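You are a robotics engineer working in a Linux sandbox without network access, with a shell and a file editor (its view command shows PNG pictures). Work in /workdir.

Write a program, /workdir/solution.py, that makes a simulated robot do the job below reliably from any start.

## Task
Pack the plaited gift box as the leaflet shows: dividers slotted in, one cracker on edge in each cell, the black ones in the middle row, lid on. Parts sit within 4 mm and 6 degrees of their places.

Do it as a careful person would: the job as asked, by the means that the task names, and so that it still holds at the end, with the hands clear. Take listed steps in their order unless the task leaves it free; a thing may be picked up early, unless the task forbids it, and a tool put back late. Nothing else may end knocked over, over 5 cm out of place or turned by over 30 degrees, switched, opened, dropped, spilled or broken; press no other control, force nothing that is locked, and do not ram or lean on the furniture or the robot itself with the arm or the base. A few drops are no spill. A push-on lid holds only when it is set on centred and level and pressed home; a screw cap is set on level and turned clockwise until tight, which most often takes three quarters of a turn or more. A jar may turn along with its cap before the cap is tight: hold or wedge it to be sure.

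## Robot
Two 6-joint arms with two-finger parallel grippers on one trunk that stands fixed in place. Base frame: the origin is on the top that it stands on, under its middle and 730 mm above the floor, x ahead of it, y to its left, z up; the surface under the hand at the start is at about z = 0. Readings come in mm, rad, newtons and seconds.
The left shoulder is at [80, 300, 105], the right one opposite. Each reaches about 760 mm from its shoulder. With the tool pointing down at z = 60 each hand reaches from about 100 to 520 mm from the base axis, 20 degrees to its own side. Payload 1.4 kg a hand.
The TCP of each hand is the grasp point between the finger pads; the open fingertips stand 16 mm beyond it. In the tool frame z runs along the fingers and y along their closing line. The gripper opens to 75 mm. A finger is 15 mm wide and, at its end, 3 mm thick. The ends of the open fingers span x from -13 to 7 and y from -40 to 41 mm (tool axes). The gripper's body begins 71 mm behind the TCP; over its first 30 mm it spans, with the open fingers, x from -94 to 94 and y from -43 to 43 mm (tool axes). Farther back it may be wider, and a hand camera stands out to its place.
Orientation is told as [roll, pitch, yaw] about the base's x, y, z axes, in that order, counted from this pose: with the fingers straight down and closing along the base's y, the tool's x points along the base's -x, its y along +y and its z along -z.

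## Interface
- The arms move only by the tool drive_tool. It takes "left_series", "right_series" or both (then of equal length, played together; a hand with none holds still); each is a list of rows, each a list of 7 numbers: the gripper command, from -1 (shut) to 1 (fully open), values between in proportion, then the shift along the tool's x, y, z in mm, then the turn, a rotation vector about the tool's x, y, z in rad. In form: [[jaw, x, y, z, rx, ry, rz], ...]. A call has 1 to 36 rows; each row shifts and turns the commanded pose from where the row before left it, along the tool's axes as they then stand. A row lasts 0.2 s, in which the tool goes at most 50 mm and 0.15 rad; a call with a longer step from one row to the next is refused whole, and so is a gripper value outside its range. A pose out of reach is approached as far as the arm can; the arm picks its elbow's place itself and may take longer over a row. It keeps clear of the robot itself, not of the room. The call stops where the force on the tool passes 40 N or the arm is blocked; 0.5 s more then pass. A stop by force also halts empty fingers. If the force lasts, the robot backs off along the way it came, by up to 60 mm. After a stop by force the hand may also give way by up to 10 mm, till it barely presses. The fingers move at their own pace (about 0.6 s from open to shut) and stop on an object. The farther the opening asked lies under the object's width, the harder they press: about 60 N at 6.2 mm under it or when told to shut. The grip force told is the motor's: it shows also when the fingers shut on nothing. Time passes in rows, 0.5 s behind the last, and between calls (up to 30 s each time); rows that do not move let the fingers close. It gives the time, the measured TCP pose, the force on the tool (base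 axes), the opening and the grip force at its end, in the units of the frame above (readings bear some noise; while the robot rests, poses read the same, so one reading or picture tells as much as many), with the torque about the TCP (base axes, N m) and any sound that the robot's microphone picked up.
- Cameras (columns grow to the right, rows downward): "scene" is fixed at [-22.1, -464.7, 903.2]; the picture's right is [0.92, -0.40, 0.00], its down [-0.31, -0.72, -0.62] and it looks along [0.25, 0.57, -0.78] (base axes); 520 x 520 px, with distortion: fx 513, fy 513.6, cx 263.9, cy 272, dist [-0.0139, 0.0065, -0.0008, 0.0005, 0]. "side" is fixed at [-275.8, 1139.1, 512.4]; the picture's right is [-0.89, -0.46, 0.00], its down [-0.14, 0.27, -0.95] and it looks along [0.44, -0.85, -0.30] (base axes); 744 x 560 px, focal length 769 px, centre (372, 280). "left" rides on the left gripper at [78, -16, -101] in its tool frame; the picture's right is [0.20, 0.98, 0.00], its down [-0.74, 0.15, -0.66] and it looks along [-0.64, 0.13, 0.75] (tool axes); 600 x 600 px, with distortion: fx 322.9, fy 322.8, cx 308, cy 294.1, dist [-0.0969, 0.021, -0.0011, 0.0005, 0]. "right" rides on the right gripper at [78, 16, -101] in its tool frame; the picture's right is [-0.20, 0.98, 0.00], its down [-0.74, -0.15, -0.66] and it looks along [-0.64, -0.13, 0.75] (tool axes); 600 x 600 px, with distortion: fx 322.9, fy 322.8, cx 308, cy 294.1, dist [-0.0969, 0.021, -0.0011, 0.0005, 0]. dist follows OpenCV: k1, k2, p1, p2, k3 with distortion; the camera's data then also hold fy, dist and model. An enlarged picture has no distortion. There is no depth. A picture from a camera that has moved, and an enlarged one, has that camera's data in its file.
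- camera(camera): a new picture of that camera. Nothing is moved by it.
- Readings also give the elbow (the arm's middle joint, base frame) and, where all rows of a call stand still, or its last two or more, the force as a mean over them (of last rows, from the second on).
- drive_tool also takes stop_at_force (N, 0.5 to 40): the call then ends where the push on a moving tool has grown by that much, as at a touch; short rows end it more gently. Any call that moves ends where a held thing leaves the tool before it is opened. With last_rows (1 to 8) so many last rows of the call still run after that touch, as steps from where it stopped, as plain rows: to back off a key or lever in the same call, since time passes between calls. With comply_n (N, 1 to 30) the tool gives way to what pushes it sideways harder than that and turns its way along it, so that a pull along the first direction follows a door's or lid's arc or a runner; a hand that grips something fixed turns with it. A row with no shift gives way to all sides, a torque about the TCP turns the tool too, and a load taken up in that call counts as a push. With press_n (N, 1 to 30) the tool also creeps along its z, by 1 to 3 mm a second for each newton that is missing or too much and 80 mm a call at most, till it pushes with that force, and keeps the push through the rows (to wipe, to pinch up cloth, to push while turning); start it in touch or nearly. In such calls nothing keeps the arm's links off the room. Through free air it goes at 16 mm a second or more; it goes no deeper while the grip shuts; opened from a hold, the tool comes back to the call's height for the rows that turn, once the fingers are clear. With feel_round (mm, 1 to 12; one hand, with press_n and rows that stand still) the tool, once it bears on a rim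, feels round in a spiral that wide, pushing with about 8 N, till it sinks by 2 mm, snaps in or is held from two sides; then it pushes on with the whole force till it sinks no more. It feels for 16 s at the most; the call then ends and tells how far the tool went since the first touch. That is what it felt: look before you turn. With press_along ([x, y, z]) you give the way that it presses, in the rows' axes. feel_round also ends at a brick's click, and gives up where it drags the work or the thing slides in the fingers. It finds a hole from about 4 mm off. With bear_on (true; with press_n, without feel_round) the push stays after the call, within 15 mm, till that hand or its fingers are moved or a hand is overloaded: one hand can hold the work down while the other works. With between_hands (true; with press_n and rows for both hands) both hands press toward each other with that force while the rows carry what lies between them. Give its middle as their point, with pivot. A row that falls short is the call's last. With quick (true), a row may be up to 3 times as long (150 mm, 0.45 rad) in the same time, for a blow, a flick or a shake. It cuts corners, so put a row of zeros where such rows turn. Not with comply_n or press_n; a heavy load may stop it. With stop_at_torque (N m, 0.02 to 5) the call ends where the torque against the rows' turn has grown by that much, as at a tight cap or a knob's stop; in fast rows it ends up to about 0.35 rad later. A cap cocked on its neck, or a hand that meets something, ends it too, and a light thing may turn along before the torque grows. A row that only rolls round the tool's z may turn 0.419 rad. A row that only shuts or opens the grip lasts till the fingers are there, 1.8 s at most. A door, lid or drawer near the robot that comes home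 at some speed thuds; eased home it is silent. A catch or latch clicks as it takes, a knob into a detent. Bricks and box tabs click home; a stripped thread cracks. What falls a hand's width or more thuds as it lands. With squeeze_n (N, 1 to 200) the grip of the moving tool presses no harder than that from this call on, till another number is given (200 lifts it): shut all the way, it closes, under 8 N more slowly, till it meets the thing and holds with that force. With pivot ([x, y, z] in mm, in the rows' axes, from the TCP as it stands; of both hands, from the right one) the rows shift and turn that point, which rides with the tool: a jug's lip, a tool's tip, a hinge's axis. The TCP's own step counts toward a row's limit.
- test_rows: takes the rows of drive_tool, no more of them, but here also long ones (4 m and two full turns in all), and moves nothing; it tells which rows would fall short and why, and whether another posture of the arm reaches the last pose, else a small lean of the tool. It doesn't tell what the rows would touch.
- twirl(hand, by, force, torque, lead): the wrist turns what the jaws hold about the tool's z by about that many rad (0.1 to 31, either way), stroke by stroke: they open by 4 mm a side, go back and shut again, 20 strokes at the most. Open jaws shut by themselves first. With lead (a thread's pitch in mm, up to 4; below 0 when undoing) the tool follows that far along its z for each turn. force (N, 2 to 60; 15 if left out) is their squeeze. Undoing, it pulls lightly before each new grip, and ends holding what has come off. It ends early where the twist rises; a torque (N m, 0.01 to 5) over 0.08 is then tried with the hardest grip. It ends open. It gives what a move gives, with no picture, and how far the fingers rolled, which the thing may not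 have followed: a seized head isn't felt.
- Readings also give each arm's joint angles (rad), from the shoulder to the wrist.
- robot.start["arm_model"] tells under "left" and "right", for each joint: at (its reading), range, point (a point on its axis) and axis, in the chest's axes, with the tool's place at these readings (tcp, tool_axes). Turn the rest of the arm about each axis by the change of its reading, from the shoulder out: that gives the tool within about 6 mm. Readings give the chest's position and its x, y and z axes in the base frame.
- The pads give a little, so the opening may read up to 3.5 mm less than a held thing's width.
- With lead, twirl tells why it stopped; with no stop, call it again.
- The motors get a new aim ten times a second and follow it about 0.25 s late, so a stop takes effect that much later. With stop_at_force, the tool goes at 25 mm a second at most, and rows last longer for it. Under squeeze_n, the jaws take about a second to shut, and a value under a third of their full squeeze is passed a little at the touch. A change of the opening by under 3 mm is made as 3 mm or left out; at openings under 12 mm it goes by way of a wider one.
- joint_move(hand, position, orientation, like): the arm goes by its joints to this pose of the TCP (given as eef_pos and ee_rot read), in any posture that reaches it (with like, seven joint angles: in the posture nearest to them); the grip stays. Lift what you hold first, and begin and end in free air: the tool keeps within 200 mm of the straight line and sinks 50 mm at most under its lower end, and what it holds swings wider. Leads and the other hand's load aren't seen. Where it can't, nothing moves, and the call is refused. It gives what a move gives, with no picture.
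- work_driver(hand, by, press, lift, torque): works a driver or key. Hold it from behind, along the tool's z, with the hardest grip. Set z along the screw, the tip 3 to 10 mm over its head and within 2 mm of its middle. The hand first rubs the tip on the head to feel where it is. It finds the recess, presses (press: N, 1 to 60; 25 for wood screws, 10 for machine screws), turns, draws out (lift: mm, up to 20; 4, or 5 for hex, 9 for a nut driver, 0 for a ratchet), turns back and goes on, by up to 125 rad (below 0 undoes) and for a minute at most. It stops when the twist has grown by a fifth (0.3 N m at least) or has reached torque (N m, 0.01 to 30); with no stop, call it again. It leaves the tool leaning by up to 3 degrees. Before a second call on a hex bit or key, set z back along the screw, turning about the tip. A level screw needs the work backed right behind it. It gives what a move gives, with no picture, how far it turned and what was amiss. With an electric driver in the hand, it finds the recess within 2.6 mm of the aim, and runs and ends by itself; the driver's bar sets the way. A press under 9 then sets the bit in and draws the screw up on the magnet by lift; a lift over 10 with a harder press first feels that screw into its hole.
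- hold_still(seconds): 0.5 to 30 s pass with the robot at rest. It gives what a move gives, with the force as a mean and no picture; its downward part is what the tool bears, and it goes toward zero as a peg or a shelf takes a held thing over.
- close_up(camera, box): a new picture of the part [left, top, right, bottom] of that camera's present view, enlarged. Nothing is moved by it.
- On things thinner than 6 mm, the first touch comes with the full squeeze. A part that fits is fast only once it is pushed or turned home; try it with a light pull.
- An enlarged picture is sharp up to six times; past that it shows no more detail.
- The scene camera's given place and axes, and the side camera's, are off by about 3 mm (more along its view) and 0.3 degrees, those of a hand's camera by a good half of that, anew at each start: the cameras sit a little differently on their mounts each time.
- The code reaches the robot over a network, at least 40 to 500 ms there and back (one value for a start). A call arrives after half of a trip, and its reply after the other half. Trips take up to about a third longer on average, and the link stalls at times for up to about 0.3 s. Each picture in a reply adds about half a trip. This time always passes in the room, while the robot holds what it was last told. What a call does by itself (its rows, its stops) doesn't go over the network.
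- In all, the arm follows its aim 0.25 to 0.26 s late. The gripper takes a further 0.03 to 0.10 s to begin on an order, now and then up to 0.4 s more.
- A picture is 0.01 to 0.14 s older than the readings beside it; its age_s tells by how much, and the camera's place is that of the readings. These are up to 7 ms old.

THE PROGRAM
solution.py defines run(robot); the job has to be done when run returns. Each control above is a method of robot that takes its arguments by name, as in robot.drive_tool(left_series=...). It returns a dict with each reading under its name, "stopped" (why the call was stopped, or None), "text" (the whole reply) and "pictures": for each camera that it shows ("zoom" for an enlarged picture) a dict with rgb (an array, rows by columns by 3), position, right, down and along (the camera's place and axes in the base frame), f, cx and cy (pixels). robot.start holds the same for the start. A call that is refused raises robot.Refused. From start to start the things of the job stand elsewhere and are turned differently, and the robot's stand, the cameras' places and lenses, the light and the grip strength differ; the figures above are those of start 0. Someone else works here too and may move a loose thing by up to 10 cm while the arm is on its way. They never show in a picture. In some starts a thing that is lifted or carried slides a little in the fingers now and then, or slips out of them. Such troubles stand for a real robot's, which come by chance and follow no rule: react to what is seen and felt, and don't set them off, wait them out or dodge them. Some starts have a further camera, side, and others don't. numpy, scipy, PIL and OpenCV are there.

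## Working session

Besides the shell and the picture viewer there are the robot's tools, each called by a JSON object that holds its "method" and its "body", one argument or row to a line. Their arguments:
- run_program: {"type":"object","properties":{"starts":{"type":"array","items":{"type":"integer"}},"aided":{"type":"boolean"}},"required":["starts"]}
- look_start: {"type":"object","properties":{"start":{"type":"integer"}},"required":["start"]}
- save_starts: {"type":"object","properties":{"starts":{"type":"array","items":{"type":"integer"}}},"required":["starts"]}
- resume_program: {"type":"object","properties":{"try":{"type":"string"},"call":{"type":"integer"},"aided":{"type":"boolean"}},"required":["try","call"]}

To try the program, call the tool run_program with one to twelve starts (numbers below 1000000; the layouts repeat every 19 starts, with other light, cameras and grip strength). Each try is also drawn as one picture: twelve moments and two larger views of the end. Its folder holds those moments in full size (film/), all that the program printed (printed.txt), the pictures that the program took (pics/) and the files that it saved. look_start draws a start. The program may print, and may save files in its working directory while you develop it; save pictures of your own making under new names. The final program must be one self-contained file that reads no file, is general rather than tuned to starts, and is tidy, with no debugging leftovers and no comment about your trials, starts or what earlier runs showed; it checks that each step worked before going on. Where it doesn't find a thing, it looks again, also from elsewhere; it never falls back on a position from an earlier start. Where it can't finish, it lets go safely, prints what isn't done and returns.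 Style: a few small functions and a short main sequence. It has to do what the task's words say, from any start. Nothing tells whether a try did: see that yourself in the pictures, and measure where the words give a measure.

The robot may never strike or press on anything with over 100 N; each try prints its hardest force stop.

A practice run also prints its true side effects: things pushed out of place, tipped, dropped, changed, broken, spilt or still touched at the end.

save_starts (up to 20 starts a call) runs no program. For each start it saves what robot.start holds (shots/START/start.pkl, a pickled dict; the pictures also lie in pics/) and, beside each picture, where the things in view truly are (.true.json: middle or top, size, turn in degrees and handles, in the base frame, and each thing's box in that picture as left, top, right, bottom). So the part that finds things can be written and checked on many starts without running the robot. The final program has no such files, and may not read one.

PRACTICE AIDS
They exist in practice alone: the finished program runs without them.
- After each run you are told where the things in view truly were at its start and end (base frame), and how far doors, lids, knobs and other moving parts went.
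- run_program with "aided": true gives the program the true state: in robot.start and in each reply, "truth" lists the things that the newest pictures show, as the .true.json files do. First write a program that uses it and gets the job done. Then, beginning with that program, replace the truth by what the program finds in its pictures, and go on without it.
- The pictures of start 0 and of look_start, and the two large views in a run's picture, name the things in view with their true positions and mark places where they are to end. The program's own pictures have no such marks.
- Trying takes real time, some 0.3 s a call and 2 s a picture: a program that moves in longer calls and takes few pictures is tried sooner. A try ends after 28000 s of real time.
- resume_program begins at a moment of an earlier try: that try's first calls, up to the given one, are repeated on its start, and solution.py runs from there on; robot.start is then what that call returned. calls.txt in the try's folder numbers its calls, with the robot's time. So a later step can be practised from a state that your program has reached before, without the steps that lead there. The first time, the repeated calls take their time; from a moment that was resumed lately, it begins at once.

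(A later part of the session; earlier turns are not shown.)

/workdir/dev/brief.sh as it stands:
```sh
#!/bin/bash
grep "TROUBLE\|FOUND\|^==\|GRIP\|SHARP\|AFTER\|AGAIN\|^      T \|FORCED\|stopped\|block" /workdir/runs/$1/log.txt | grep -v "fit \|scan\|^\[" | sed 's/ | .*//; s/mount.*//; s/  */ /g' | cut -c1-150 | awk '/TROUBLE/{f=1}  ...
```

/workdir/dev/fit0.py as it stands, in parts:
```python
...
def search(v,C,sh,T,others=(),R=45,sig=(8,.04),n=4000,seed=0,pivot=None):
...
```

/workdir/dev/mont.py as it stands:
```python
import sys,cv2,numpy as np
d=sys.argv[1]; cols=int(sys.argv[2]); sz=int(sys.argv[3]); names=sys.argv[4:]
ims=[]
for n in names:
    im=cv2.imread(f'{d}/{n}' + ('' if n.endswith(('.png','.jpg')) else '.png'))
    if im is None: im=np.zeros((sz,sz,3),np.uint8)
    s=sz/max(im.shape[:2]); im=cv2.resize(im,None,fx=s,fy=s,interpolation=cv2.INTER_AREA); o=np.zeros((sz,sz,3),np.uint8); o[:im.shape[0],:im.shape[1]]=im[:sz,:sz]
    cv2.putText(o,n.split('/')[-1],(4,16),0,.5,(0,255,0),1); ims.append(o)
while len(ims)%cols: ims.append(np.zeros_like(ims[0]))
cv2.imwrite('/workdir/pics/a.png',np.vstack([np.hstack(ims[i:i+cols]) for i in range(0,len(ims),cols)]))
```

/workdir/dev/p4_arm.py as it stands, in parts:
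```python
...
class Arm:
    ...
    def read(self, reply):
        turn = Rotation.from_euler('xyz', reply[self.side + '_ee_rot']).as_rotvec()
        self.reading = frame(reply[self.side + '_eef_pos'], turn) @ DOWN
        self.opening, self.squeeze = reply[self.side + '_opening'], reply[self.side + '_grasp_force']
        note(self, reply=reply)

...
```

{"method": "run_program", "body": {
  "starts": [190,191,193,194,196,206],
  "aided": true
}}

```text
start 190: the program ran to its end; ended at 1582 s after 1007 calls; force stops 0; side effects: none; picture: runs/062_start190/film.png
truly, at the start (base frame, mm): plaited lid middle [433.0, -148.0, 36.0], turned -78.0 degrees; long cream divider middle [449.0, 294.0, 27.0], turned -95.0 degrees; long cream divider middle [487.0, 290.0, 27.0], turned -95.0 degrees; short brown divider middle [411.0, 297.0, 27.0], turned -95.0 degrees; black fried cracker middle [149.0, 237.0, 38.0], turned -73.0 degrees; yellow fried cracker middle [202.0, 254.0, 38.0], turned -73.0 degrees; pink fried cracker middle [255.0, 271.0, 38.0], turned -73.0 degrees; pink fried cracker middle [134.0, -159.0, 38.0], turned -60.0 degrees; black fried cracker middle [183.0, -131.0, 38.0], turned -60.0 degrees; yellow fried cracker middle [231.0, -102.0, 38.0], turned -60.0 degrees; slotted block middle [449.0, 294.0, 9.0], turned -95.0 degrees; orange crank wheel middle [308.0, 445.0, 23.0], turned -90.0 degrees; cooling stand middle [202.0, 254.0, 17.0], turned -73.0 degrees; clear lid middle [445.0, 490.0, 13.0], turned -90.0 degrees; brass bush middle [235.0, 470.0, 5.0], turned -90.0 degrees; plaited gift box middle [290.0, 70.0, 32.0], turned -90.0 degrees
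truly, at the end (base frame, mm): plaited lid middle [433.0, -148.0, 36.0], turned -78.0 degrees; long cream divider middle [307.0, 71.0, 32.0], turned 91.0 degrees; long cream divider middle [272.0, 71.0, 32.0], turned 91.0 degrees; short brown divider middle [290.0, 71.0, 32.0], turned 1.0 degrees; black fried cracker middle [289.0, 108.0, 44.0], turned 91.0 degrees; yellow fried cracker middle [202.0, 254.0, 38.0], turned -73.0 degrees; pink fried cracker middle [256.0, 271.0, 38.0], turned -73.0 degrees; pink fried cracker middle [134.0, -159.0, 38.0], turned -60.0 degrees; black fried cracker middle [183.0, -131.0, 38.0], turned -60.0 degrees; yellow fried cracker middle [231.0, -102.0, 38.0], turned -60.0 degrees
long slip@450,110,142; long slip@390,89,25; long the long is not where it was; long it does not go in; long ok.
long ok.
short slip@450,131,149; short ok.
black slip@307,-168,155; black off [-3.3 -1.6 -0.6] box; black ok.

start 191: the program ran to its end; ended at 1384 s after 847 calls; force stops 0; side effects: none; picture: runs/062_start191/film.png
truly, at the start (base frame, mm): plaited lid middle [448.0, -90.0, 36.0], turned -80.0 degrees; long cream divider middle [439.0, 143.0, 27.0], turned -94.0 degrees; long cream divider middle [477.0, 141.0, 27.0], turned -94.0 degrees; short brown divider middle [401.0, 145.0, 27.0], turned -94.0 degrees; black fried cracker middle [176.0, 124.0, 38.0], turned -53.0 degrees; yellow fried cracker middle [221.0, 158.0, 38.0], turned -53.0 degrees; pink fried cracker middle [266.0, 191.0, 38.0], turned -53.0 degrees; pink fried cracker middle [190.0, -185.0, 38.0], turned -116.0 degrees; black fried cracker middle [240.0, -210.0, 38.0], turned -116.0 degrees; yellow fried cracker middle [290.0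, -235.0, 38.0], turned -116.0 degrees; orange crank wheel middle [308.0, 345.0, 23.0], turned -90.0 degrees; clear lid middle [445.0, 390.0, 13.0], turned -90.0 degrees; slotted block middle [439.0, 143.0, 9.0], turned -94.0 degrees; white gear middle [320.0, 440.0, 6.0], turned -90.0 degrees; cooling stand middle [240.0, -210.0, 17.0], turned -116.0 degrees; brass bush middle [235.0, 370.0, 5.0], turned -90.0 degrees
truly, at the end (base frame, mm): plaited lid middle [448.0, -90.0, 36.0], turned -80.0 degrees; long cream divider middle [308.0, -30.0, 32.0], turned 89.0 degrees; long cream divider middle [273.0, -31.0, 32.0], turned -91.0 degrees; short brown divider middle [192.0, 5.0, 2.0], turned -91.0 degrees; black fried cracker middle [287.0, 11.0, 43.0], turned 90.0 degrees; yellow fried cracker middle [221.0, 158.0, 38.0], turned -53.0 degrees; pink fried cracker middle [266.0, 191.0, 38.0], turned -53.0 degrees; pink fried cracker middle [190.0, -185.0, 38.0], turned -116.0 degrees; black fried cracker middle [240.0, -210.0, 38.0], turned -116.0 degrees; yellow fried cracker middle [290.0, -235.0, 38.0], turned -116.0 degrees
long slip@147,5,138; long ok.
long ok.
short slip@149,6,145; short the fingers shut on nothing; short the fingers shut on nothing; short the fingers shut on nothing; short the hand does not get there; short FAILED the hand does not get there
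black slip@150,-112,161; black off [-4.9 -0.4 -1.8] black; black ok.

start 193: the program ran to its end; ended at 3166 s after 2481 calls; force stops 0; side effects: none; picture: runs/062_start193/film.png
truly, at the start (base frame, mm): plaited lid middle [450.0, -299.0, 36.0], turned 100.0 degrees; long cream divider middle [464.0, 75.0, 27.0], turned -98.0 degrees; long cream divider middle [501.0, 70.0, 27.0], turned -98.0 degrees; short brown divider middle [426.0, 80.0, 27.0], turned -98.0 degrees; black fried cracker middle [134.0, 79.0, 38.0], turned -60.0 degrees; yellow fried cracker middle [183.0, 106.0, 38.0], turned -60.0 degrees; pink fried cracker middle [231.0, 134.0, 38.0], turned -60.0 degrees; pink fried cracker middle [198.0, -308.0, 38.0], turned -110.0 degrees; black fried cracker middle [251.0, -327.0, 38.0], turned -110.0 degrees; yellow fried cracker middle [304.0, -346.0, 38.0], turned -110.0 degrees; clear lid middle [445.0, 340.0, 13.0], turned -90.0 degrees; orange crank wheel middle [308.0, 295.0, 23.0], turned -90.0 degrees; white gear middle [320.0, 390.0, 6.0], turned -90.0 degrees; cooling stand middle [251.0, -327.0, 17.0], turned -110.0 degrees; brass bush middle [235.0, 320.0, 5.0], turned -90.0 degrees; red rubber pad middle [245.0, 395.0, 5.0], turned -90.0 degrees
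truly, at the end (base frame, mm): plaited lid middle [450.0, -299.0, 36.0], turned 100.0 degrees; long cream divider middle [307.0, -79.0, 32.0], turned -90.0 degrees; long cream divider middle [262.0, -96.0, 37.0], turned -89.0 degrees; short brown divider middle [449.0, -117.0, 22.0], turned 1.0 degrees; black fried cracker middle [290.0, -35.0, 53.0], turned -89.0 degrees; yellow fried cracker middle [183.0, 106.0, 38.0], turned -60.0 degrees; pink fried cracker middle [231.0, 134.0, 38.0], turned -60.0 degrees; pink fried cracker middle [198.0, -308.0, 38.0], turned -110.0 degrees; black fried cracker middle [251.0, -327.0, 38.0], turned -110.0 degrees; yellow fried cracker middle [304.0, -346.0, 38.0], turned -110.0 degrees
long slip@328,151,141; long ok.
long the hand is held up; long the fingers shut on nothing; long slip@273,-105,117; long no hand can get at it; long the fingers shut on nothing; long FAILED the fingers shut on nothing
short slip@329,152,149; short the hand is held up; short it does not go in; short it does not go in; short it does not go in; short FAILED it does not go in
black slip@329,154,162; black off [-4.3  2.8 10.3] black; black it does not go in; black slip@289,-56,101; black off [-4.1 -1.   7.8] black; black FAILED it does not sit in its place

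start 194: the program ran to its end; ended at 1329 s after 774 calls; force stops 0; side effects: none; picture: runs/062_start194/film.png
truly, at the start (base frame, mm): plaited lid middle [468.0, -190.0, 36.0], turned -91.0 degrees; long cream divider middle [449.0, 171.0, 27.0], turned -76.0 degrees; long cream divider middle [486.0, 180.0, 27.0], turned -76.0 degrees; short brown divider middle [412.0, 162.0, 27.0], turned -76.0 degrees; black fried cracker middle [146.0, 217.0, 38.0], turned -103.0 degrees; yellow fried cracker middle [201.0, 205.0, 38.0], turned -103.0 degrees; pink fried cracker middle [256.0, 192.0, 38.0], turned -103.0 degrees; pink fried cracker middle [249.0, -229.0, 38.0], turned -71.0 degrees; black fried cracker middle [302.0, -211.0, 38.0], turned -71.0 degrees; yellow fried cracker middle [355.0, -193.0, 38.0], turned -71.0 degrees; orange crank wheel middle [308.0, 395.0, 23.0], turned -90.0 degrees; cooling stand middle [302.0, -211.0, 17.0], turned -71.0 degrees; slotted block middle [449.0, 171.0, 9.0], turned -76.0 degrees; clear lid middle [445.0, 440.0, 13.0], turned -90.0 degrees; brass bush middle [235.0, 420.0, 5.0], turned -90.0 degrees; white gear middle [320.0, 490.0, 6.0], turned -90.0 degrees
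truly, at the end (base frame, mm): plaited lid middle [468.0, -190.0, 36.0], turned -91.0 degrees; long cream divider middle [145.0, -165.0, 2.0], turned -1.0 degrees; long cream divider middle [271.0, 19.0, 32.0], turned -90.0 degrees; short brown divider middle [289.0, 19.0, 32.0], turned 0.0 degrees; black fried cracker middle [289.0, 58.0, 43.0], turned -90.0 degrees; yellow fried cracker middle [201.0, 205.0, 38.0], turned -103.0 degrees; pink fried cracker middle [256.0, 192.0, 38.0], turned -103.0 degrees; pink fried cracker middle [250.0, -233.0, 39.0], turned -71.0 degrees; black fried cracker middle [302.0, -212.0, 39.0], turned -70.0 degrees; yellow fried cracker middle [355.0, -194.0, 39.0], turned -70.0 degrees
long slip@148,-124,139; long the fingers shut on nothing; long the hand is held up; long the hand does not get there; long the hand does not get there; long FAILED the hand does not get there
long ok.
short slip@149,-66,144; short slip@324,24,200; short ok.
black slip@149,-65,161; black ok.

start 196: the program crashed; ended at 1157 s after 822 calls; force stops 0; side effects: gf cross is still touched; picture: runs/062_start196/film.png
truly, at the start (base frame, mm): plaited lid middle [431.0, -603.0, 36.0], turned -64.0 degrees; long cream divider middle [453.0, -160.0, 27.0], turned -121.0 degrees; long cream divider middle [486.0, -179.0, 27.0], turned -121.0 degrees; short brown divider middle [421.0, -140.0, 27.0], turned -121.0 degrees; black fried cracker middle [166.0, -141.0, 38.0], turned -97.0 degrees; yellow fried cracker middle [222.0, -148.0, 38.0], turned -97.0 degrees; pink fried cracker middle [277.0, -155.0, 38.0], turned -97.0 degrees; pink fried cracker middle [165.0, -576.0, 38.0], turned -121.0 degrees; black fried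 cracker middle [213.0, -605.0, 38.0], turned -121.0 degrees; yellow fried cracker middle [261.0, -633.0, 38.0], turned -121.0 degrees; blue gear bridge middle [405.0, 311.0, 19.0], turned -90.0 degrees; spinner base middle [295.0, 311.0, 77.0], turned -90.0 degrees; green axle cap middle [480.0, 240.0, 9.0], turned -90.0 degrees; plaited gift box middle [290.0, -380.0, 32.0], turned -90.0 degrees; small yellow gear middle [485.0, 170.0, 12.0], turned -90.0 degrees; slotted block middle [453.0, -160.0, 9.0], turned -121.0 degrees
truly, at the end (base frame, mm): plaited lid middle [431.0, -603.0, 36.0], turned -64.0 degrees; long cream divider middle [465.0, -413.0, 2.0], turned -161.0 degrees; long cream divider middle [273.0, -379.0, 32.0], turned 90.0 degrees; short brown divider middle [234.0, -209.0, 90.0], turned -1.0 degrees; black fried cracker middle [166.0, -141.0, 38.0], turned -97.0 degrees; yellow fried cracker middle [222.0, -148.0, 38.0], turned -97.0 degrees; pink fried cracker middle [277.0, -155.0, 38.0], turned -97.0 degrees; pink fried cracker middle [165.0, -576.0, 38.0], turned -121.0 degrees; black fried cracker middle [213.0, -605.0, 38.0], turned -121.0 degrees; yellow fried cracker middle [261.0, -633.0, 38.0], turned -121.0 degrees; cooling stand middle [222.0, -148.0, 17.0], turned -97.0 degrees; plaited gift box middle [291.0, -380.0, 32.0], turned -90.0 degrees; orange crank wheel middle [308.0, -5.0, 23.0], turned -90.0 degrees; slotted block middle [452.0, -160.0, 9.0], turned -121.0 degrees; brass bush middle [235.0, 20.0, 5.0], turned -90.0 degrees; red rubber pad middle [245.0, 95.0, 5.0], turned -90.0 degrees
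long slip@450,-354,141; long slip@389,-380,24; long the fingers shut on nothing; long the fingers shut on nothing; long the fingers shut on nothing; long FAILED the fingers shut on nothing
long ok.
short slip@430,-294,148; short the hand is held up; short it does not go in; Traceback (most recent call last):
  File "<frozen runpy>", line 203, in _run_module_as_main
  File "<frozen runpy>", line 88, in _run_code
  File "solution.py", line 1518, in run
    packer.pack(name, place)
    ~~~~~~~~~~~^^^^^^^^^^^^^
  File "solution.py", line 1537, in _k2
    try: _pack(self,name,place); print(name,'ok.')
         ~~~~~^^^^^^^^^^^^^^^^^
  File "solution.py", line 1488, in pack
    self.recover(part, trouble)
    ~~~~~~~~~~~~^^^^^^^^^^^^^^^
  File "solution.py", line 1478, in recover
    self.set_down(self.carrier())
    ~~~~~~~~~~~~~^^^^^^^^^^^^^^^^
  File "solution.py", line 1461, in set_down
    pose = vacancy(arm, part, self.box, others)
  File "solution.py", line 908, in vacancy
    spot = max(spots, key=lambda spot: norm((points - spot)[:, :2], axis=1).min())
ValueError: max() iterable argument is empty

start 206: the program ran to its end; ended at 1139 s after 617 calls; force stops 0; side effects: none; picture: runs/062_start206/film.png
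truly, at the start (base frame, mm): plaited lid middle [420.0, -230.0, 36.0], turned -90.0 degrees; long cream divider middle [385.0, 186.0, 27.0], turned -93.0 degrees; long cream divider middle [423.0, 184.0, 27.0], turned -93.0 degrees; short brown divider middle [347.0, 188.0, 27.0], turned -93.0 degrees; black fried cracker middle [172.0, 220.0, 38.0], turned -112.0 degrees; yellow fried cracker middle [224.0, 199.0, 38.0], turned -112.0 degrees; pink fried cracker middle [276.0, 178.0, 38.0], turned -112.0 degrees; pink fried cracker middle [206.0, -266.0, 38.0], turned -70.0 degrees; black fried cracker middle [258.0, -247.0, 38.0], turned -70.0 degrees; yellow fried cracker middle [311.0, -227.0, 38.0], turned -70.0 degrees; clear lid middle [395.0, 390.0, 13.0], turned -90.0 degrees; slotted block middle [385.0, 186.0, 9.0], turned -93.0 degrees; cooling stand middle [258.0, -247.0, 17.0], turned -70.0 degrees; orange crank wheel middle [258.0, 345.0, 23.0], turned -90.0 degrees; white gear middle [270.0, 440.0, 6.0], turned -90.0 degrees; cooling stand middle [224.0, 199.0, 17.0], turned -112.0 degrees
truly, at the end (base frame, mm): plaited lid middle [420.0, -230.0, 36.0], turned -90.0 degrees; long cream divider middle [258.0, -30.0, 32.0], turned 90.0 degrees; long cream divider middle [223.0, -30.0, 32.0], turned -90.0 degrees; short brown divider middle [241.0, -31.0, 32.0], turned 0.0 degrees; black fried cracker middle [239.0, 13.0, 43.0], turned -90.0 degrees; yellow fried cracker middle [224.0, 199.0, 38.0], turned -112.0 degrees; pink fried cracker middle [276.0, 178.0, 38.0], turned -112.0 degrees; pink fried cracker middle [206.0, -266.0, 38.0], turned -70.0 degrees; black fried cracker middle [258.0, -247.0, 38.0], turned -70.0 degrees; yellow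 fried cracker middle [311.0, -227.0, 38.0], turned -70.0 degrees
long slip@387,26,142; long ok.
long ok.
short slip@390,26,147; short ok.
black slip@389,22,158; black ok.
```

```bash
cd /workdir; dev/brief.sh 062_start191 60 | grep -A18 "short slip"; echo; dev/brief.sh 062_start194 26; echo;  dev/brief.sh 062_start196 28
```

```text
TROUBLE short slip@149,6,145
 T short(-102,37,2)y-93 t90
FOUND short h[100, 101, 102] in short at [-102.9 37.3 1.5] z-row [ -0. 100. 0.] true-est [0.7 0.5 0.9] y-3 t90
FOUND short h[104, 106, 108] in short at [-103.2 38.3 1.1] z-row [ -1. 100. 0.] true-est [-0.3 0.9 1.2] y-3 t90
SHARP [np.float64(1.51), np.float64(1.13)] [192.7 3.8 1.2] [-0. 1. 0.] true-est [0.3 0.8 1.3] y-3 t90
== short right False [ 0. -1. -0.] 55.5 [170.8 5.1 1.2] [-0. 0. 1.]
GRIP [-3.4 2. -4.4 0.2 -0.3 -0.2] 
TROUBLE short the fingers shut on nothing
 T short(-101,37,2)y-93 t90
FOUND short h[115, 116, 117] in short at [-102.2 36.4 1.5] z-row [ -0. 100. 0.] true-est [-1.7 0.5 -1.1] y-3 t90
FOUND short h[119, 121, 123] in short at [-101.9 37.8 1.5] z-row [ 1. -100. -3.] true-est [-0.2 -0.5 0.9] y-3 t90
SHARP [np.float64(1.79), np.float64(1.45)] [192.9 3. 3.4] [-0. -1. -0.] true-est [-1.2 1.4 2.1] y-3 t90
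== short right False [-0. 1. -0.] 55.5 [171. 4.2 3.7] [ 0. -0. 1.]
 T long(19,-1,32)y90 t0 box(1,-1,32)y-90 t0
GRIP [-1.4 2. -2.5 -0.7 0.4 0.6] 
TROUBLE short the fingers shut on nothing
 T short(-98,35,2)y-91 t90 black(-114,153,39)y-53 t92
FOUND short h[130, 131, 132] in short at [-99.6 35.1 1.5] z-row [ -0. 100. 0.] true-est [0.9 0.5 0.5] y-1 t90
FOUND short h[134, 136, 138] in short at [-99.1 36. 1. ] z-row [ -1. 100. -0.] true-est [0. 1. 0.1] y-1 t90

TROUBLE long slip@148,-124,139
 T long(-142,-172,2)y4 t90 long(196,161,27)y-76 t0 short(123,142,27)y-76 t0
FOUND long h[10, 11, 12] in long at [-142.1 -169.2 5.9] z-row [-1. 97. 22.] true-est [-0.1 -4.4 1.9] y4 t90
FOUND long h[13, 14, 15] in long at [-142.4 -171.3 4.1] z-row [ 1. 99. -14.] true-est [-0.4 -2.2 -0.4] y4 t90
SHARP [np.float64(1.87), np.float64(2.14)] [ 153.1 -154.8 3.1] [-0. -1. 0.] true-est [-0.3 1.1 1.5] y4 t90
== long right False [-0. 1. -0.] 64 [ 151.3 -132.9 2.1] [-0. 0. 1.]
GRIP [-0.2 0.3 -2.4 -0.1 -0.5 0.2] 
TROUBLE long the fingers shut on nothing
 T long(-145,-185,2)y-1 t90 pink(-40,-253,39)y-71 t90 black(12,-232,39)y-70 t90 yellow(65,-214,39)y-70 t90 cooling(12,-233,17)y-70 t0
FOUND long h[22, 23, 24] in long at [-143.6 -186.2 1.5] z-row [ 0. 100. 0.] true-est [1.4 0.5 1.1] y-1 t90
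FOUND long h[25, 26, 27] in long at [-146.3 -185.3 3.7] z-row [ 1. 99. 11.] true-est [-1.4 -1.7 0.1] y-1 t90
SHARP [np.float64(1.57), np.float64(1.86)] [ 149.2 -171.8 3.1] [ 0. -1. -0.] true-est [-1.4 1.2 -2.4] y-1 t90
== long left False [ 0. 1. -0.] 64 [ 149.5 -149.8 3.5] [ 0. -0. 1.]
TROUBLE long the hand is held up
FOUND long h[33, 34, 35] in long at [-144.4 -181.3 5.5] z-row [-1. 98. 20.] true-est [-0.5 -4.2 2.9] y-1 t90
FOUND long h[36, 37, 38] in long at [-144.9 -184.6 1.5] z-row [ 0. 100. 0.] true-est [-0.1 0.5 0.4] y-1 t90
SHARP [np.float64(1.87), np.float64(1.61)] [ 150.8 -167.9 1.8] [-0. 1. 0.] true-est [-0.1 0.2 1.5] y-1 t90
== long left False [-0. -1. -0.] 64 [ 151. -145.9 1.8] [0. 0. 1.]
GRIP [ 1.2 3.8 -3.7 -0.6 0.5 -0.5] 
TROUBLE long the hand does not get there
FOUND long h[45, 46, 47] in long at [-144.6 -181. 6.2] z-row [-2. 98. 21.] true-est [-0.2 -4.9 3. ] y-1 t90
FOUND long h[48, 49, 50] in long at [-146. -183.9 3.1] z-row [ 0. -99. -12.] true-est [ 1. 1.2 -1. ] y-1 t90
SHARP [np.float64(1.84), np.float64(2.14)] [ 150.8 -167.6 3.3] [0. 1. 0.] true-est [-0.1 -1.4 1.6] y-1 t90
== long left False [-0. -1. -0.] 64 [ 150.9 -145.7 2.3] [-0. 0. 1.]
GRIP [-0.7 2.8 -2.4 -0.7 0.1 -0.3] 
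TROUBLE long the hand does not get there

TROUBLE long slip@450,-354,141
 T long(171,1,2)y-177 t90 short(130,240,27)y-121 t0 cooling(-77,-225,17)y-121 t0
FOUND long h[10, 11, 12] in long at [169.3 1.3 1.5] z-row [ -0. 100. 0.] true-est [1.7 0.5 0.4] y3 t90
FOUND long h[13, 14, 15] in long at [171.9 1.7 2.5] z-row [ 1. -100. -5.] true-est [-1. 0.6 -0.6] y3 t90
SHARP [np.float64(1.99), np.float64(2.36)] [ 450.4 -373.8 1. ] [0. 1. 0.] true-est [1. 1. 0.2] y3 t90
== long right False [ 0. -1. -0.] 64 [ 449.5 -351.8 0.6] [-0. 0. 1.]
GRIP [ 0.7 -1.4 -5. 0.3 0.1 0.1] 
TROUBLE long slip@389,-380,24
 T long(172,-5,2)y-177 t90
FOUND long h[23, 24, 25] in long at [186.2 -4.8 1.5] z-row [ -0. 100. 0.] true-est [-14.1 0.5 -0.5] y3 t90
FOUND long h[26, 27, 28] in long at [171.9 -5.2 4.4] z-row [ 3. -100. -9.] true-est [0.1 2.4 0.4] y3 t90
SHARP [np.float64(1.95), np.float64(2.32)] [ 450.5 -380.3 0.6] [-0. 1. 0.] true-est [ 1.9 1.4 -0.2] y3 t90
== long right False [ 0. -1. -0.] 64 [ 449.5 -358.3 -0. ] [0. 0. 1.]
GRIP [-0.3 -0.8 -4.8 0.3 -0.1 -0.5] 
TROUBLE long the fingers shut on nothing
 T long(173,-16,2)y-171 t90
FOUND long h[35, 36, 37] in long at [172.2 -16. 1.5] z-row [ -0. 100. 0.] true-est [0.8 0.5 0.1] y9 t90
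FOUND long h[38, 39, 40] in long at [172. -15.4 2.4] z-row [ 0. -100. -8.] true-est [ 0.9 0.5 -0.7] y9 t90
SHARP [np.float64(1.99), np.float64(2.35)] [ 451.4 -391.5 0.4] [-0. 1. 0.] true-est [ 2. 1.6 -0.2] y9 t90
== long right False [ 0. -1. -0.] 64 [ 448.2 -369.7 0.2] [0. 0. 1.]
GRIP [-0.3 -0.7 -4.4 0.8 -0.1 0.1] 
TROUBLE long the fingers shut on nothing
 T long(175,-24,2)y-166 t90
FOUND long h[47, 48, 49] in long at [173. -24.4 1.5] z-row [ 0. 100. 0.] true-est [2.1 0.5 0.1] y14 t90
FOUND long h[50, 51, 52] in long at [174.7 -24.5 3.3] z-row [ -2. -100. 7.] true-est [-0.3 1.3 -0.5] y14 t90
SHARP [np.float64(2.34), np.float64(1.97)] [ 453.3 -399.7 0.6] [ 0. -1. 0.] true-est [-2.2 -1.4 -0.2] y14 t90
== long right False [-0. 1. -0.] 64 [ 447.9 -378.3 0.6] [0. 0. 1.]
GRIP [ 0.7 1.3 -4.1 0.1 0.4 -0.1] 
```

```bash
cd /workdir; awk '/^== long right False/{n++} n==2' runs/062_start196/log.txt | grep -v "fing\|fit " | head -44 | cut -c1-150 | sed 's/  */ /g'; grep -n "" runs/062_start196/calls.txt | sed -n '100,104p' | cut -c1-200
```

```text
== long right False [ 0. -1. -0.] 64 [ 449.5 -358.3 -0. ] [0. 0. 1.]
 r t262 n14 sum [-9.6 21.1 6.3] at [ 393.6 -384.6 113.9] F [-0.5, -0.1, -0.8] op 74.8 0.1 
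 r t263 n1 sum [0. 0. 0.] at [ 393.5 -385.1 113.9] F [-0.2, 0.1, -1.5] op 63.7 0.2 
HOME 0.73 [-0.6 0.3 0.3 -0. -0. -0. ]
 r t266 n6 sum [ 2.1 6.6 69.4] at [ 390.6 -378.9 47. ] F [-0.8, -0.4, 1.2] op 63.7 0.0 
HOME 0.73 [-0.2 0. -0.5 -0. 0.1 0. ]
 r t267 n1 sum [-3.2 -1.9 9.4] at [ 392.9 -381.2 38.4] F [1.4, -1.3, -0.3] op 63.7 0.0 
HOME 0.76 [ 0.1 -0. -0. 0. 0. 0. ]
 r t268 n1 sum [-0.2 -0.6 5.5] at [ 393.4 -382.1 34.3] F [0.6, -0.3, 0.9] op 63.7 0.1 
HOME 0.76 [ 0.1 -0. 0. 0. -0. 0. ]
 r t270 n1 sum [ 1.1 -0.4 9.3] at [ 392.5 -382. 25.4] F [-0.4, -0.2, 0.1] op 63.7 0.1 
HOME 0.75 [-0. -0. -0.1 0. 0. 0. ]
 r t271 n1 sum [-0. -1. 7.6] at [ 392.5 -382.9 17.4] F [0.7, 0.2, 0.5] op 63.7 0.0 
HOME 0.74 [-0. -0.1 -0. 0. -0. 0. ]
 r t275 n12 sum [0. 0. 0.] at [ 392.8 -383.1 16. ] F [0.3, -0.5, 2.7] op 63.9 0.0 
GRIP [-0.3 -0.8 -4.8 0.3 -0.1 -0.5] mount [-0.9 0.9 0.5] 66
 r t276 n1 sum [0. 0. 0.] at [ 392.4 -382.3 16.3] F [1.4, 0.5, 3.0] op 56.8 0.5 
 r t277 n1 sum [0. 0. 0.] at [ 392.3 -381.8 16.4] F [-0.3, 0.5, 2.3] op 53.8 0.6 
 r t277 n1 sum [0. 0. 0.] at [ 392.3 -381.8 16.3] F [-0.5, 0.2, 1.7] op 50.8 0.3 
 r t279 n1 sum [0. 0. 0.] at [ 392.7 -381.4 16.1] F [-0.1, 0.8, 2.9] op 48.1 0.0 
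 r t280 n1 sum [0. 0. 0.] at [ 393.3 -385.8 17.3] F [0.5, 0.4, 1.1] op 63.9 0.0 
 r t281 n1 sum [0. 0. 0.] at [ 393.3 -385.3 17. ] F [1.4, -1.0, 3.2] op 55.9 0.2 
 r t282 n1 sum [0. 0. 0.] at [ 393.2 -385. 16.8] F [0.7, -1.2, 2.9] op 52.9 0.0 
 r t282 n1 sum [0. 0. 0.] at [ 392.7 -384.9 16.6] F [-1.7, 0.5, 1.1] op 49.9 0.1 
 r t284 n1 sum [0. 0. 0.] at [ 392.9 -384.7 16.5] F [-0.1, 0.1, 1.7] op 46.7 0.1 
 r t285 n1 sum [0. 0. 0.] at [ 393.7 -387.3 17.4] F [0.0, -0.4, 1.9] op 63.7 0.0 
 r t286 n1 sum [0. 0. 0.] at [ 393.7 -385.4 16.6] F [0.3, -0.2, 3.0] op 54.7 0.2 
 r t287 n1 sum [0. 0. 0.] at [ 393.7 -385. 16.5] F [0.6, 0.2, 3.3] op 51.8 0.1 
 r t288 n1 sum [0. 0. 0.] at [ 393.5 -384.4 16.7] F [-0.1, -0.5, 2.8] op 48.5 0.0 
 r t289 n1 sum [0. 0. 0.] at [ 393.4 -384.4 16.6] F [-0.4, -0.5, 2.4] op 45.5 0.0 
 r t290 n1 sum [0. 0. 0.] at [ 394.4 -386.7 17.5] F [-0.3, -0.4, 1.3] op 63.7 0.0 
 r t291 n1 sum [0. 0. 0.] at [ 394.3 -386.4 17.2] F [0.5, 0.1, 3.4] op 53.6 0.0 
 r t293 n1 sum [0. 0. 0.] at [ 394.1 -386.2 17. ] F [0.6, -0.2, 0.7] op 50.6 0.0 
 r t294 n1 sum [0. 0. 0.] at [ 394. -385.7 16.8] F [0.5, -0.6, 0.6] op 47.6 0.1 
 r t295 n1 sum [0. 0. 0.] at [ 394.1 -385.1 16.6] F [1.5, -0.8, 3.1] op 44.4 0.0 
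 r t296 n1 sum [0. 0. 0.] at [ 395.1 -388.1 17.5] F [0.1, -0.5, 3.5] op 63.5 0.0 
 r t297 n1 sum [0. 0. 0.] at [ 394.8 -386.7 17.1] F [1.5, -0.6, 3.3] op 53.4 0.1 
 r t299 n1 sum [0. 0. 0.] at [ 394.8 -386.5 17. ] F [0.7, -0.7, 2.4] op 50.4 0.1 
 r t300 n1 sum [0. 0. 0.] at [ 394.5 -385.9 16.8] F [1.1, -0.1, 1.0] op 47.4 0.0 
 r t301 n1 sum [0. 0. 0.] at [ 394.4 -385.8 16.6] F [1.0, -0.6, 1.8] op 44.4 0.2 
 r t302 n1 sum [0. 0. 0.] at [ 395.3 -388.9 17.5] F [1.9, -1.2, 3.2] op 64.2 0.1 
 r t303 n1 sum [0. 0. 0.] at [ 395.2 -388. 17. ] F [-0.1, -1.5, 4.3] op 52.2 0.1 
 r t304 n1 sum [0. 0. 0.] at [ 395.2 -387.6 16.9] F [0.6, -1.4, 4.1] op 49.0 0.1 
 r t304 n1 sum [0. 0. 0.] at [ 394.9 -387.1 16.7] F [1.3, -1.5, 3.2] op 46.0 0.1 
100:100 209.1 s drive_tool
101:101 209.2 s close_up
102:102 218.3 s drive_tool
103:103 219.1 s drive_tool
104:104 219.9 s drive_tool
```

```bash
cd /workdir; for s in 196 191 194; do echo $s; grep -B9 "^GRIP" runs/062_start$s/log.txt | grep "fit \|^GRIP" | grep -B2 "^GRIP.*\(-4\.[0-9]\|-5\.[0-9]\|-2\.[45]\|-3\.7\) " | cut -c1-110 | sed 's/  */ /g' | head -12; done
```

```text
196
 fit 034 box sc 0.55 n 602 d [-0.1 -0.2 -0.3] [ 0.2 -0.1 -0. ]
 fit 034 long sc 0.74 n 153 d [-0. 0. -0.1] [ 0. -0. -0.]
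GRIP [-0.3 -0.8 -4.8 0.3 -0.1 -0.5] mount [-0.9 0.9 0.5] 66
--
 fit 046 box sc 0.53 n 599 d [ 0.1 -0.7 0. ] [ 0.2 -0.1 0.1]
 fit 046 long sc 0.74 n 157 d [-0. 0. 0.1] [-0. 0. 0.]
GRIP [-0.3 -0.7 -4.4 0.8 -0.1 0.1] mount [-0.9 0.9 0.5] 90
--
 fit 061 box sc 0.48 n 590 d [ 0. -0.2 -0. ] [-0. 0.1 -0. ]
 fit 061 long sc 0.70 n 152 d [ 0. -0. 0.1] [-0. 0. -0.]
GRIP [ 0.7 1.3 -4.1 0.1 0.4 -0.1] mount [-0.9 0.9 0.5] 120
--
191
 fit 114 box sc 0.46 n 649 d [ 0.8 -0.1 -0.3] [ 0.2 0.1 -0.4]
 fit 114 short sc 0.50 n 162 d [-0.2 -0.1 0.1] [-0. -0. 0.2]
GRIP [-3.4 2. -4.4 0.2 -0.3 -0.2] mount [-0.8 0.5 -0.5] 30
--
 fit 129 box sc 0.42 n 634 d [-1.7 -0.8 -0.5] [ 0.5 -0.6 0.3]
 fit 129 short sc 0.50 n 163 d [ 0.1 -0.1 -0. ] [-0. 0. -0.2]
GRIP [-1.4 2. -2.5 -0.7 0.4 0.6] mount [-1.9 0.7 0.2] 60
--
 fit 147 box sc 0.35 n 653 d [ 0.2 0.2 -0.2] [ 0. -0. -0.1]
 fit 147 short sc 0.26 n 137 d [ 0. -0.1 -0. ] [ 0. -0. -0.]
GRIP [ 3.5 -0.7 -4.8 -0.2 0.6 -0.1] mount [-0.7 0.5 1.6] 124
--
194
 fit 021 box sc 0.51 n 226 d [0.6 0.6 0.3] [-0.1 0.2 -0. ]
 fit 021 long sc 0.78 n 131 d [-0.1 -0.4 -0. ] [0. 0. 0.1]
GRIP [-0.2 0.3 -2.4 -0.1 -0.5 0.2] mount [ 0.7 -2.3 0.1] 12
--
 fit 044 box sc 0.28 n 338 d [-0.2 -0.9 -0.4] [ 0. 0.5 -0.3]
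 fit 044 long sc 0.54 n 157 d [ 0.1 -0. 0. ] [-0. -0. 0.1]
GRIP [ 1.2 3.8 -3.7 -0.6 0.5 -0.5] mount [-1.9 -0.3 0.6] 62
--
 fit 056 box sc 0.29 n 341 d [-0.2 -0.1 -0.1] [-0.1 0.1 0. ]
 fit 056 long sc 0.57 n 157 d [0.1 0.2 0. ] [-0. -0. -0.]
GRIP [-0.7 2.8 -2.4 -0.7 0.1 -0.3] mount [-1.9 -0.3 0.5] 86
--
```

```bash
cd /workdir; python3 dev/mont.py runs 3 420 062_start196/v034.jpg 062_start191/v114.jpg 062_start191/v129.jpg 062_start194/v021.jpg 062_start194/v044.jpg 062_start191/v147.jpg; awk '/^== short right False/{n++} n==1' runs/062_start191/log.txt | grep -v "fing\|fit \|HOME" | head -20 | cut -c1-150 | sed 's/  */ /g'; awk '/^== long right False/{n++} n==1' runs/062_start194/log.txt | grep -v "fing\|fit \|HOME" | head -22 | cut -c1-150 | sed 's/  */ /g'
```

```text
== short right False [ 0. -1. -0.] 55.5 [170.8 5.1 1.2] [-0. 0. 1.]
 l t501 n66 sum [-186.1 1213.6 224.1] at [-401.8 729.1 182.9] F [1.2, -2.2, 0.3] op 75.0 0.0 
 r t515 n67 sum [ 176.8 1318.2 -200.8] at [199.4 37.6 110.6] F [0.4, 2.1, 0.8] op 75.0 0.0 
 r t516 n1 sum [0. 0. 0.] at [199.2 37.3 110.3] F [-0.4, 0.4, -0.2] op 56.0 0.1 
 r t520 n5 sum [ 9.1 -5.4 53.8] at [192.7 42.5 47.9] F [-0.7, 0.9, 0.9] op 56.0 0.0 
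 r t521 n1 sum [-0.1 -0.3 11.7] at [193.6 37.7 36.3] F [-0.5, -1.9, -1.0] op 56.0 0.0 
 r t522 n1 sum [-3.9 1.9 4.2] at [194.4 41.5 35.3] F [0.5, -0.2, 0.7] op 56.0 0.1 
 r t524 n1 sum [ 0.5 1.6 10.3] at [192.5 40.9 24.9] F [-0.2, -1.4, 0.2] op 56.0 0.0 
 r t525 n1 sum [ 0.4 -0.9 6.2] at [194. 42.2 22.9] F [1.5, 1.8, 4.0] op 56.0 0.0 
 r t529 n12 sum [0. 0. 0.] at [192.9 42.2 23.1] F [0.3, 1.0, 3.3] op 56.0 0.1 
GRIP [-3.4 2. -4.4 0.2 -0.3 -0.2] mount [-0.8 0.5 -0.5] 30
 r t530 n1 sum [0. 0. 0.] at [193.9 42.1 16.1] F [0.9, 0.9, 2.1] op 51.0 0.0 
 r t531 n1 sum [0. 0. 0.] at [194. 42. 16.] F [0.3, 0.1, 1.8] op 48.0 0.0 
 r t532 n1 sum [0. 0. 0.] at [193. 42. 16.2] F [-0.2, -0.6, 3.3] op 55.9 0.0 
 r t533 n1 sum [0. 0. 0.] at [193.8 42.1 16.1] F [-0.4, 0.0, 2.1] op 49.9 0.0 
 r t534 n1 sum [0. 0. 0.] at [194. 42. 16.] F [-0.4, -0.4, 1.8] op 46.9 0.5 
 r t535 n1 sum [0. 0. 0.] at [193.4 42. 16.1] F [0.0, 0.7, 3.0] op 55.9 0.0 
 r t536 n1 sum [0. 0. 0.] at [193.5 42. 16.1] F [0.2, 0.0, 2.6] op 52.0 0.3 
 r t537 n1 sum [0. 0. 0.] at [193.8 41.9 16.1] F [-1.9, 0.1, 2.3] op 49.0 0.0 
 r t538 n1 sum [0. 0. 0.] at [194.5 41.9 15.8] F [0.4, 0.7, 4.1] op 45.9 0.1 
== long right False [-0. 1. -0.] 64 [ 151.3 -132.9 2.1] [-0. 0. 1.]
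 l t146 n63 sum [-138.4 1319.8 123.4] at [-413.5 719.4 186.2] F [3.5, -2.8, -0.5] op 74.7 0.0 
 r t161 n69 sum [ 297. 1089.4 -292. ] at [ 208.7 -152.4 108. ] F [-0.6, -1.7, -2.1] op 75.0 0.1 
 r t162 n1 sum [0. 0. 0.] at [ 208.4 -152.1 108.2] F [-0.9, -0.6, -0.9] op 64.0 0.1 
 r t165 n6 sum [ 7.8 10.9 59.2] at [ 207.4 -152.7 48.5] F [0.0, -0.5, 0.5] op 64.0 0.1 
 r t166 n1 sum [1.5 2.6 7.5] at [ 205.6 -151.7 41.5] F [0.3, 1.0, 0.8] op 64.0 0.0 
 r t168 n1 sum [-0.9 -0.7 5.6] at [ 206.1 -151.2 35.6] F [0.0, 0.8, 0.6] op 64.0 0.2 
 r t169 n1 sum [-0.6 -1.7 8. ] at [ 206.3 -153.1 28.4] F [0.2, 1.1, 0.2] op 64.0 0.0 
 r t170 n1 sum [ 0.5 -0.1 7.3] at [ 205.5 -153.8 20.3] F [0.7, -0.6, 0.5] op 64.0 0.1 
 r t173 n12 sum [0. 0. 0.] at [ 206. -153.8 18.3] F [-0.2, -0.3, 4.2] op 64.0 0.1 
GRIP [-0.2 0.3 -2.4 -0.1 -0.5 0.2] mount [ 0.7 -2.3 0.1] 12
 r t174 n1 sum [0. 0. 0.] at [ 206. -152.7 16.6] F [0.2, -1.1, 1.9] op 57.0 0.0 
 r t175 n1 sum [0. 0. 0.] at [ 205.9 -152.4 16.5] F [0.9, -0.1, 3.4] op 53.9 0.0 
 r t176 n1 sum [0. 0. 0.] at [ 206.4 -152.5 16.5] F [-0.5, 0.1, 2.7] op 50.9 0.0 
 r t178 n1 sum [0. 0. 0.] at [ 206. -152. 16.6] F [0.1, 1.2, 0.6] op 47.9 0.1 
 r t179 n1 sum [0. 0. 0.] at [ 206. -158.6 17.4] F [0.7, -2.3, 2.3] op 63.8 0.1 
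 r t180 n1 sum [0. 0. 0.] at [ 205.6 -157.7 17.1] F [1.3, -1.1, 3.1] op 55.6 0.0 
 r t181 n1 sum [0. 0. 0.] at [ 206.4 -157. 16.9] F [0.6, -0.5, 2.7] op 52.6 0.0 
 r t182 n1 sum [0. 0. 0.] at [ 206.1 -156.7 16.8] F [0.2, -1.6, 2.7] op 49.5 0.0 
 r t183 n1 sum [0. 0. 0.] at [ 206.1 -156. 16.6] F [0.2, -0.7, 3.3] op 46.4 0.1 
 r t184 n1 sum [0. 0. 0.] at [ 206.4 -163. 18.3] F [3.3, -2.5, 4.9] op 64.0 0.0 
 r t186 n1 sum [0. 0. 0.] at [ 206.7 -158.5 17.2] F [1.2, -0.6, 4.5] op 54.8 0.1 
```

View /workdir/pics/a.png

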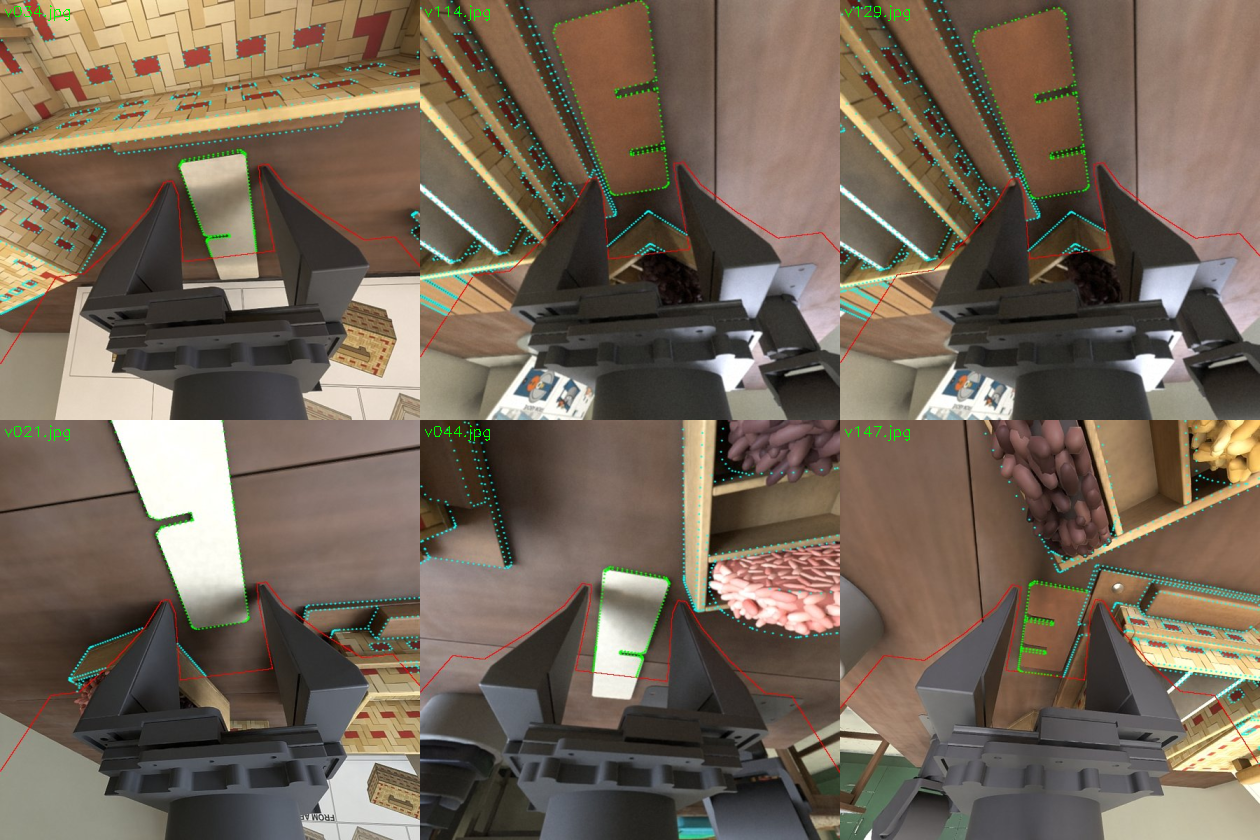

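```bash
cd /workdir; grep -n "^== \|TROUBLE\|AFTER\|GAUGE\|AGAIN" runs/062_start193/log.txt | head -16 | cut -c1-150| sed 's/  */ /g'; n=$(grep -n "TROUBLE long the hand is held up" runs/062_start193/log.txt | head -1 | cut -d: -f1); sed -n "$((n-60)),$((n+2))p" runs/062_start193/log.txt | grep -v "fing" | cut -c1-160 | sed 's/  */ /g' | tail -32
```

```text
12:== long left True [ 0.2 0. -1. ] 23 [464.1 69.1 5. ] [0. 0. 1.]
53:TROUBLE long slip@328,151,141
100:== long left False [ 0. 1. -0.] 64 [336.4 180.2 2.7] [ 0. -0. 1.]
171:== long right True [-0.3 0. -1. ] 23 [303.7 15.6 254.7] [-0. -0.5 0.9]
234:GAUGE0 36 true-est [-13.2 0.8 -5.4] y-2 t5
235:GAUGE true-est [ 1. 0.7 -0.5] y-2 t5
328:AFTER 0.22 [-0.5 0.8 0.7 -0.5 -0. -0.4] true-est [ 1.4 -0.5 -0.2] y0 t0
329:== long left True [ 0.2 0. -1. ] 23 [501.7 64.1 5. ] [0. 0. 1.]
365:TROUBLE long the hand is held up
425:== long left False [-0. 0. 1.] 23 [497.4 64.8 44.2] [ 0. -0. 1.]
479:== long right True [ 0.2 0. -1. ] 23 [435.1 -2.8 242.2] [ 0.2 -1. 0.2]
530:TROUBLE long the fingers shut on nothing
596:== long right True [ 0.3 0. -0.9] 23 [291.1 105.3 0.4] [ 0. -0.1 1. ]
705:AGAIN
761:AGAIN
816:AGAIN
ERR -2 [-0.1 -0.3 2. 0.2 0. -0.1] true-est [ 1. 0.9 -0.5] y0 t1
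 r t315 n1 sum [0. 0. 0.] at [ 308.4 -116.6 58.9] F [0.1, 0.1, 0.5] op 12.9 0.1 
 r t316 n5 sum [ -6.5 1.4 -29.3] at [ 308.9 -116.3 83. ] F [-0.1, 0.2, -1.0] op 12.9 0.1 
 T long(19,-1,32)y-90 t0
 fit 054 box sc 0.46 n 1159 d [ 0.9 -0.4 0.9] [-0.1 0.3 -0. ]
 fit 054 long sc 0.22 n 107 d [-0.5 0.8 0.7] [-0.5 -0. -0.4]
AFTER 0.22 [-0.5 0.8 0.7 -0.5 -0. -0.4] true-est [ 1.4 -0.5 -0.2] y0 t0
== long left True [ 0.2 0. -1. ] 23 [501.7 64.1 5. ] [0. 0. 1.]
 r t332 n65 sum [ -162.4 -1146.1 117.8] at [-412.9 -735.2 188.2] F [2.1, 2.0, -1.3] op 12.9 0.0 
 l t345 n62 sum [ 75.7 -1023.8 -112.2] at [515.5 71. 112.7] F [-2.8, 1.4, -1.7] op 74.6 0.0 
 l t346 n1 sum [0. 0. 0.] at [516.6 69.3 112. ] F [-1.5, 1.3, -0.8] op 22.6 0.0 
 fit 055 block sc 0.50 n 614 d [9.3 0.7 6. ] [ 0.4 0.8 -0.7]
 fit 056 block sc 0.49 n 602 d [-1.5 -0.7 0.4] [ 0.3 -0.5 0. ]
 l t349 n3 sum [ 14.4 -13.3 20.2] at [525.6 62. 89.4] F [-6.0, 2.1, -2.5] op 22.6 0.1 
 fit 057 block sc 0.47 n 606 d [-0.2 0.2 1.3] [-0.2 -0.8 0.1]
 TEXT row 2 (row 2: joint 4 at its end (1 is at the shoulder); short by 6.0 mm and 0.035 rad)
 l t351 n3 sum [ 13.4 -26.9 5.3] at [514. 69.5 78.9] F [1.2, -0.4, -0.7] op 22.6 0.1 
 fit 058 block sc 0.45 n 560 d [ 0. 1. -2.2] [ 0.2 1. -0. ]
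 l t352 n2 sum [ 9.6 -15.7 8.6] at [490.2 83.7 66.1] F [2.3, -2.6, -0.1] op 22.6 0.1 
 fit 059 block sc 0.51 n 584 d [-2.3 1.6 -3.4] [ 0.4 0.3 -0. ]
 fit 059 long sc 0.69 n 162 d [-0. 0.1 0.1] [ 0.1 -0. -0. ]
 l t354 n2 sum [-1.8 10.8 9.4] at [498.6 78.7 63.2] F [-1.4, 1.0, -0.4] op 22.6 0.0 
 fit 060 block sc 0.51 n 595 d [ 1.1 -2. -0.5] [-0.2 -0.1 -0.1]
 l t355 n1 sum [-1.1 4.9 10.1] at [482.8 87.5 51.3] F [2.3, -1.5, -0.4] op 22.6 0.4 
 T long(201,153,27)y-95 t7 short(125,160,27)y-95 t7 slotted(165,156,9)y-95 t0
 fit 061 block sc 0.20 n 527 d [-8.1 -2.7 -2.1] [0.1 2. 1. ]
 l t357 n1 sum [0. 0. 0.] at [491.6 90.3 53.2] F [1.5, -0.2, -0.2] op 22.6 0.7 
 TEXT row 5 (row 5: joint 4 at its end (1 is at the shoulder); short by 8.0 mm and 0.0 rad)
 l t358 n6 sum [-10.2 -0.7 -38.7] at [520.5 75.7 84.3] F [-1.9, 1.1, -1.9] op 22.6 0.1 
TROUBLE long the hand is held up
 TEXT row 1 (row 1: joint 4 at its end (1 is at the shoulder); short by 21.0 mm and 0.035 rad)
 l t359 n29 sum [ 40.7 -30.6 -147.3] at [520.1 75.9 87.7] F [-1.8, 1.1, -0.9] op 22.6 0.0 
```

```bash
cd /workdir; cat > dev/an18.py <<'E'
import re,glob,sys,collections
for f in sorted(sum([glob.glob('/workdir/runs/%s*/log.txt'%a) for a in sys.argv[1:]],[])):
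    out=collections.OrderedDict(); L=open(f).read().split('\n'); ph='-'; name=''; k=0
    for i,l in enumerate(L):
        if l.startswith('== '): k+=1; name='%d%s%s'%(k,l.split()[1][0],l.split()[2][0].upper()); ph='pick'
        if l.startswith('GRIP'): ph='carry'
        if l.startswith('ERR'): ph='put'
        if l.startswith(('AFTER','TROUBLE')) or ph=='put' and 'fing' in l and 'TEXT' not in l and name[-2]!='l': ph='look'
        m=re.search(r'TEXT row.*?: (.*?)(?: \(1 is|;).*short by ([\d.]+) mm and ([\d.]+)',l)
        if m:
            n=int(re.search(r' n(\d+) ',L[i+1] if ' n' in L[i+1] and 'TEXT' not in L[i+1] else ' n99 ').group(1))
            if n<8: out.setdefault((name,ph,m.group(1)[:7]),[]).append(round(float(m.group(2))))
    print(f.split('/')[-2],' '.join('%s/%s/%s%s'%(*k,v) for k,v in out.items()).replace('joint ','j').replace(', ',','))
E
python3 dev/an18.py 060 061 | cut -c1-330
```

```text
060_start152 
060_start153 
060_start154 
060_start156 
060_start158 
060_start160 
060_start162 
060_start165 
060_start167 
060_start170 
061_start171 
061_start172 
061_start174 
061_start175 
061_start177 
061_start183 
061_start184 
061_start185 
061_start187 
061_start188 
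```

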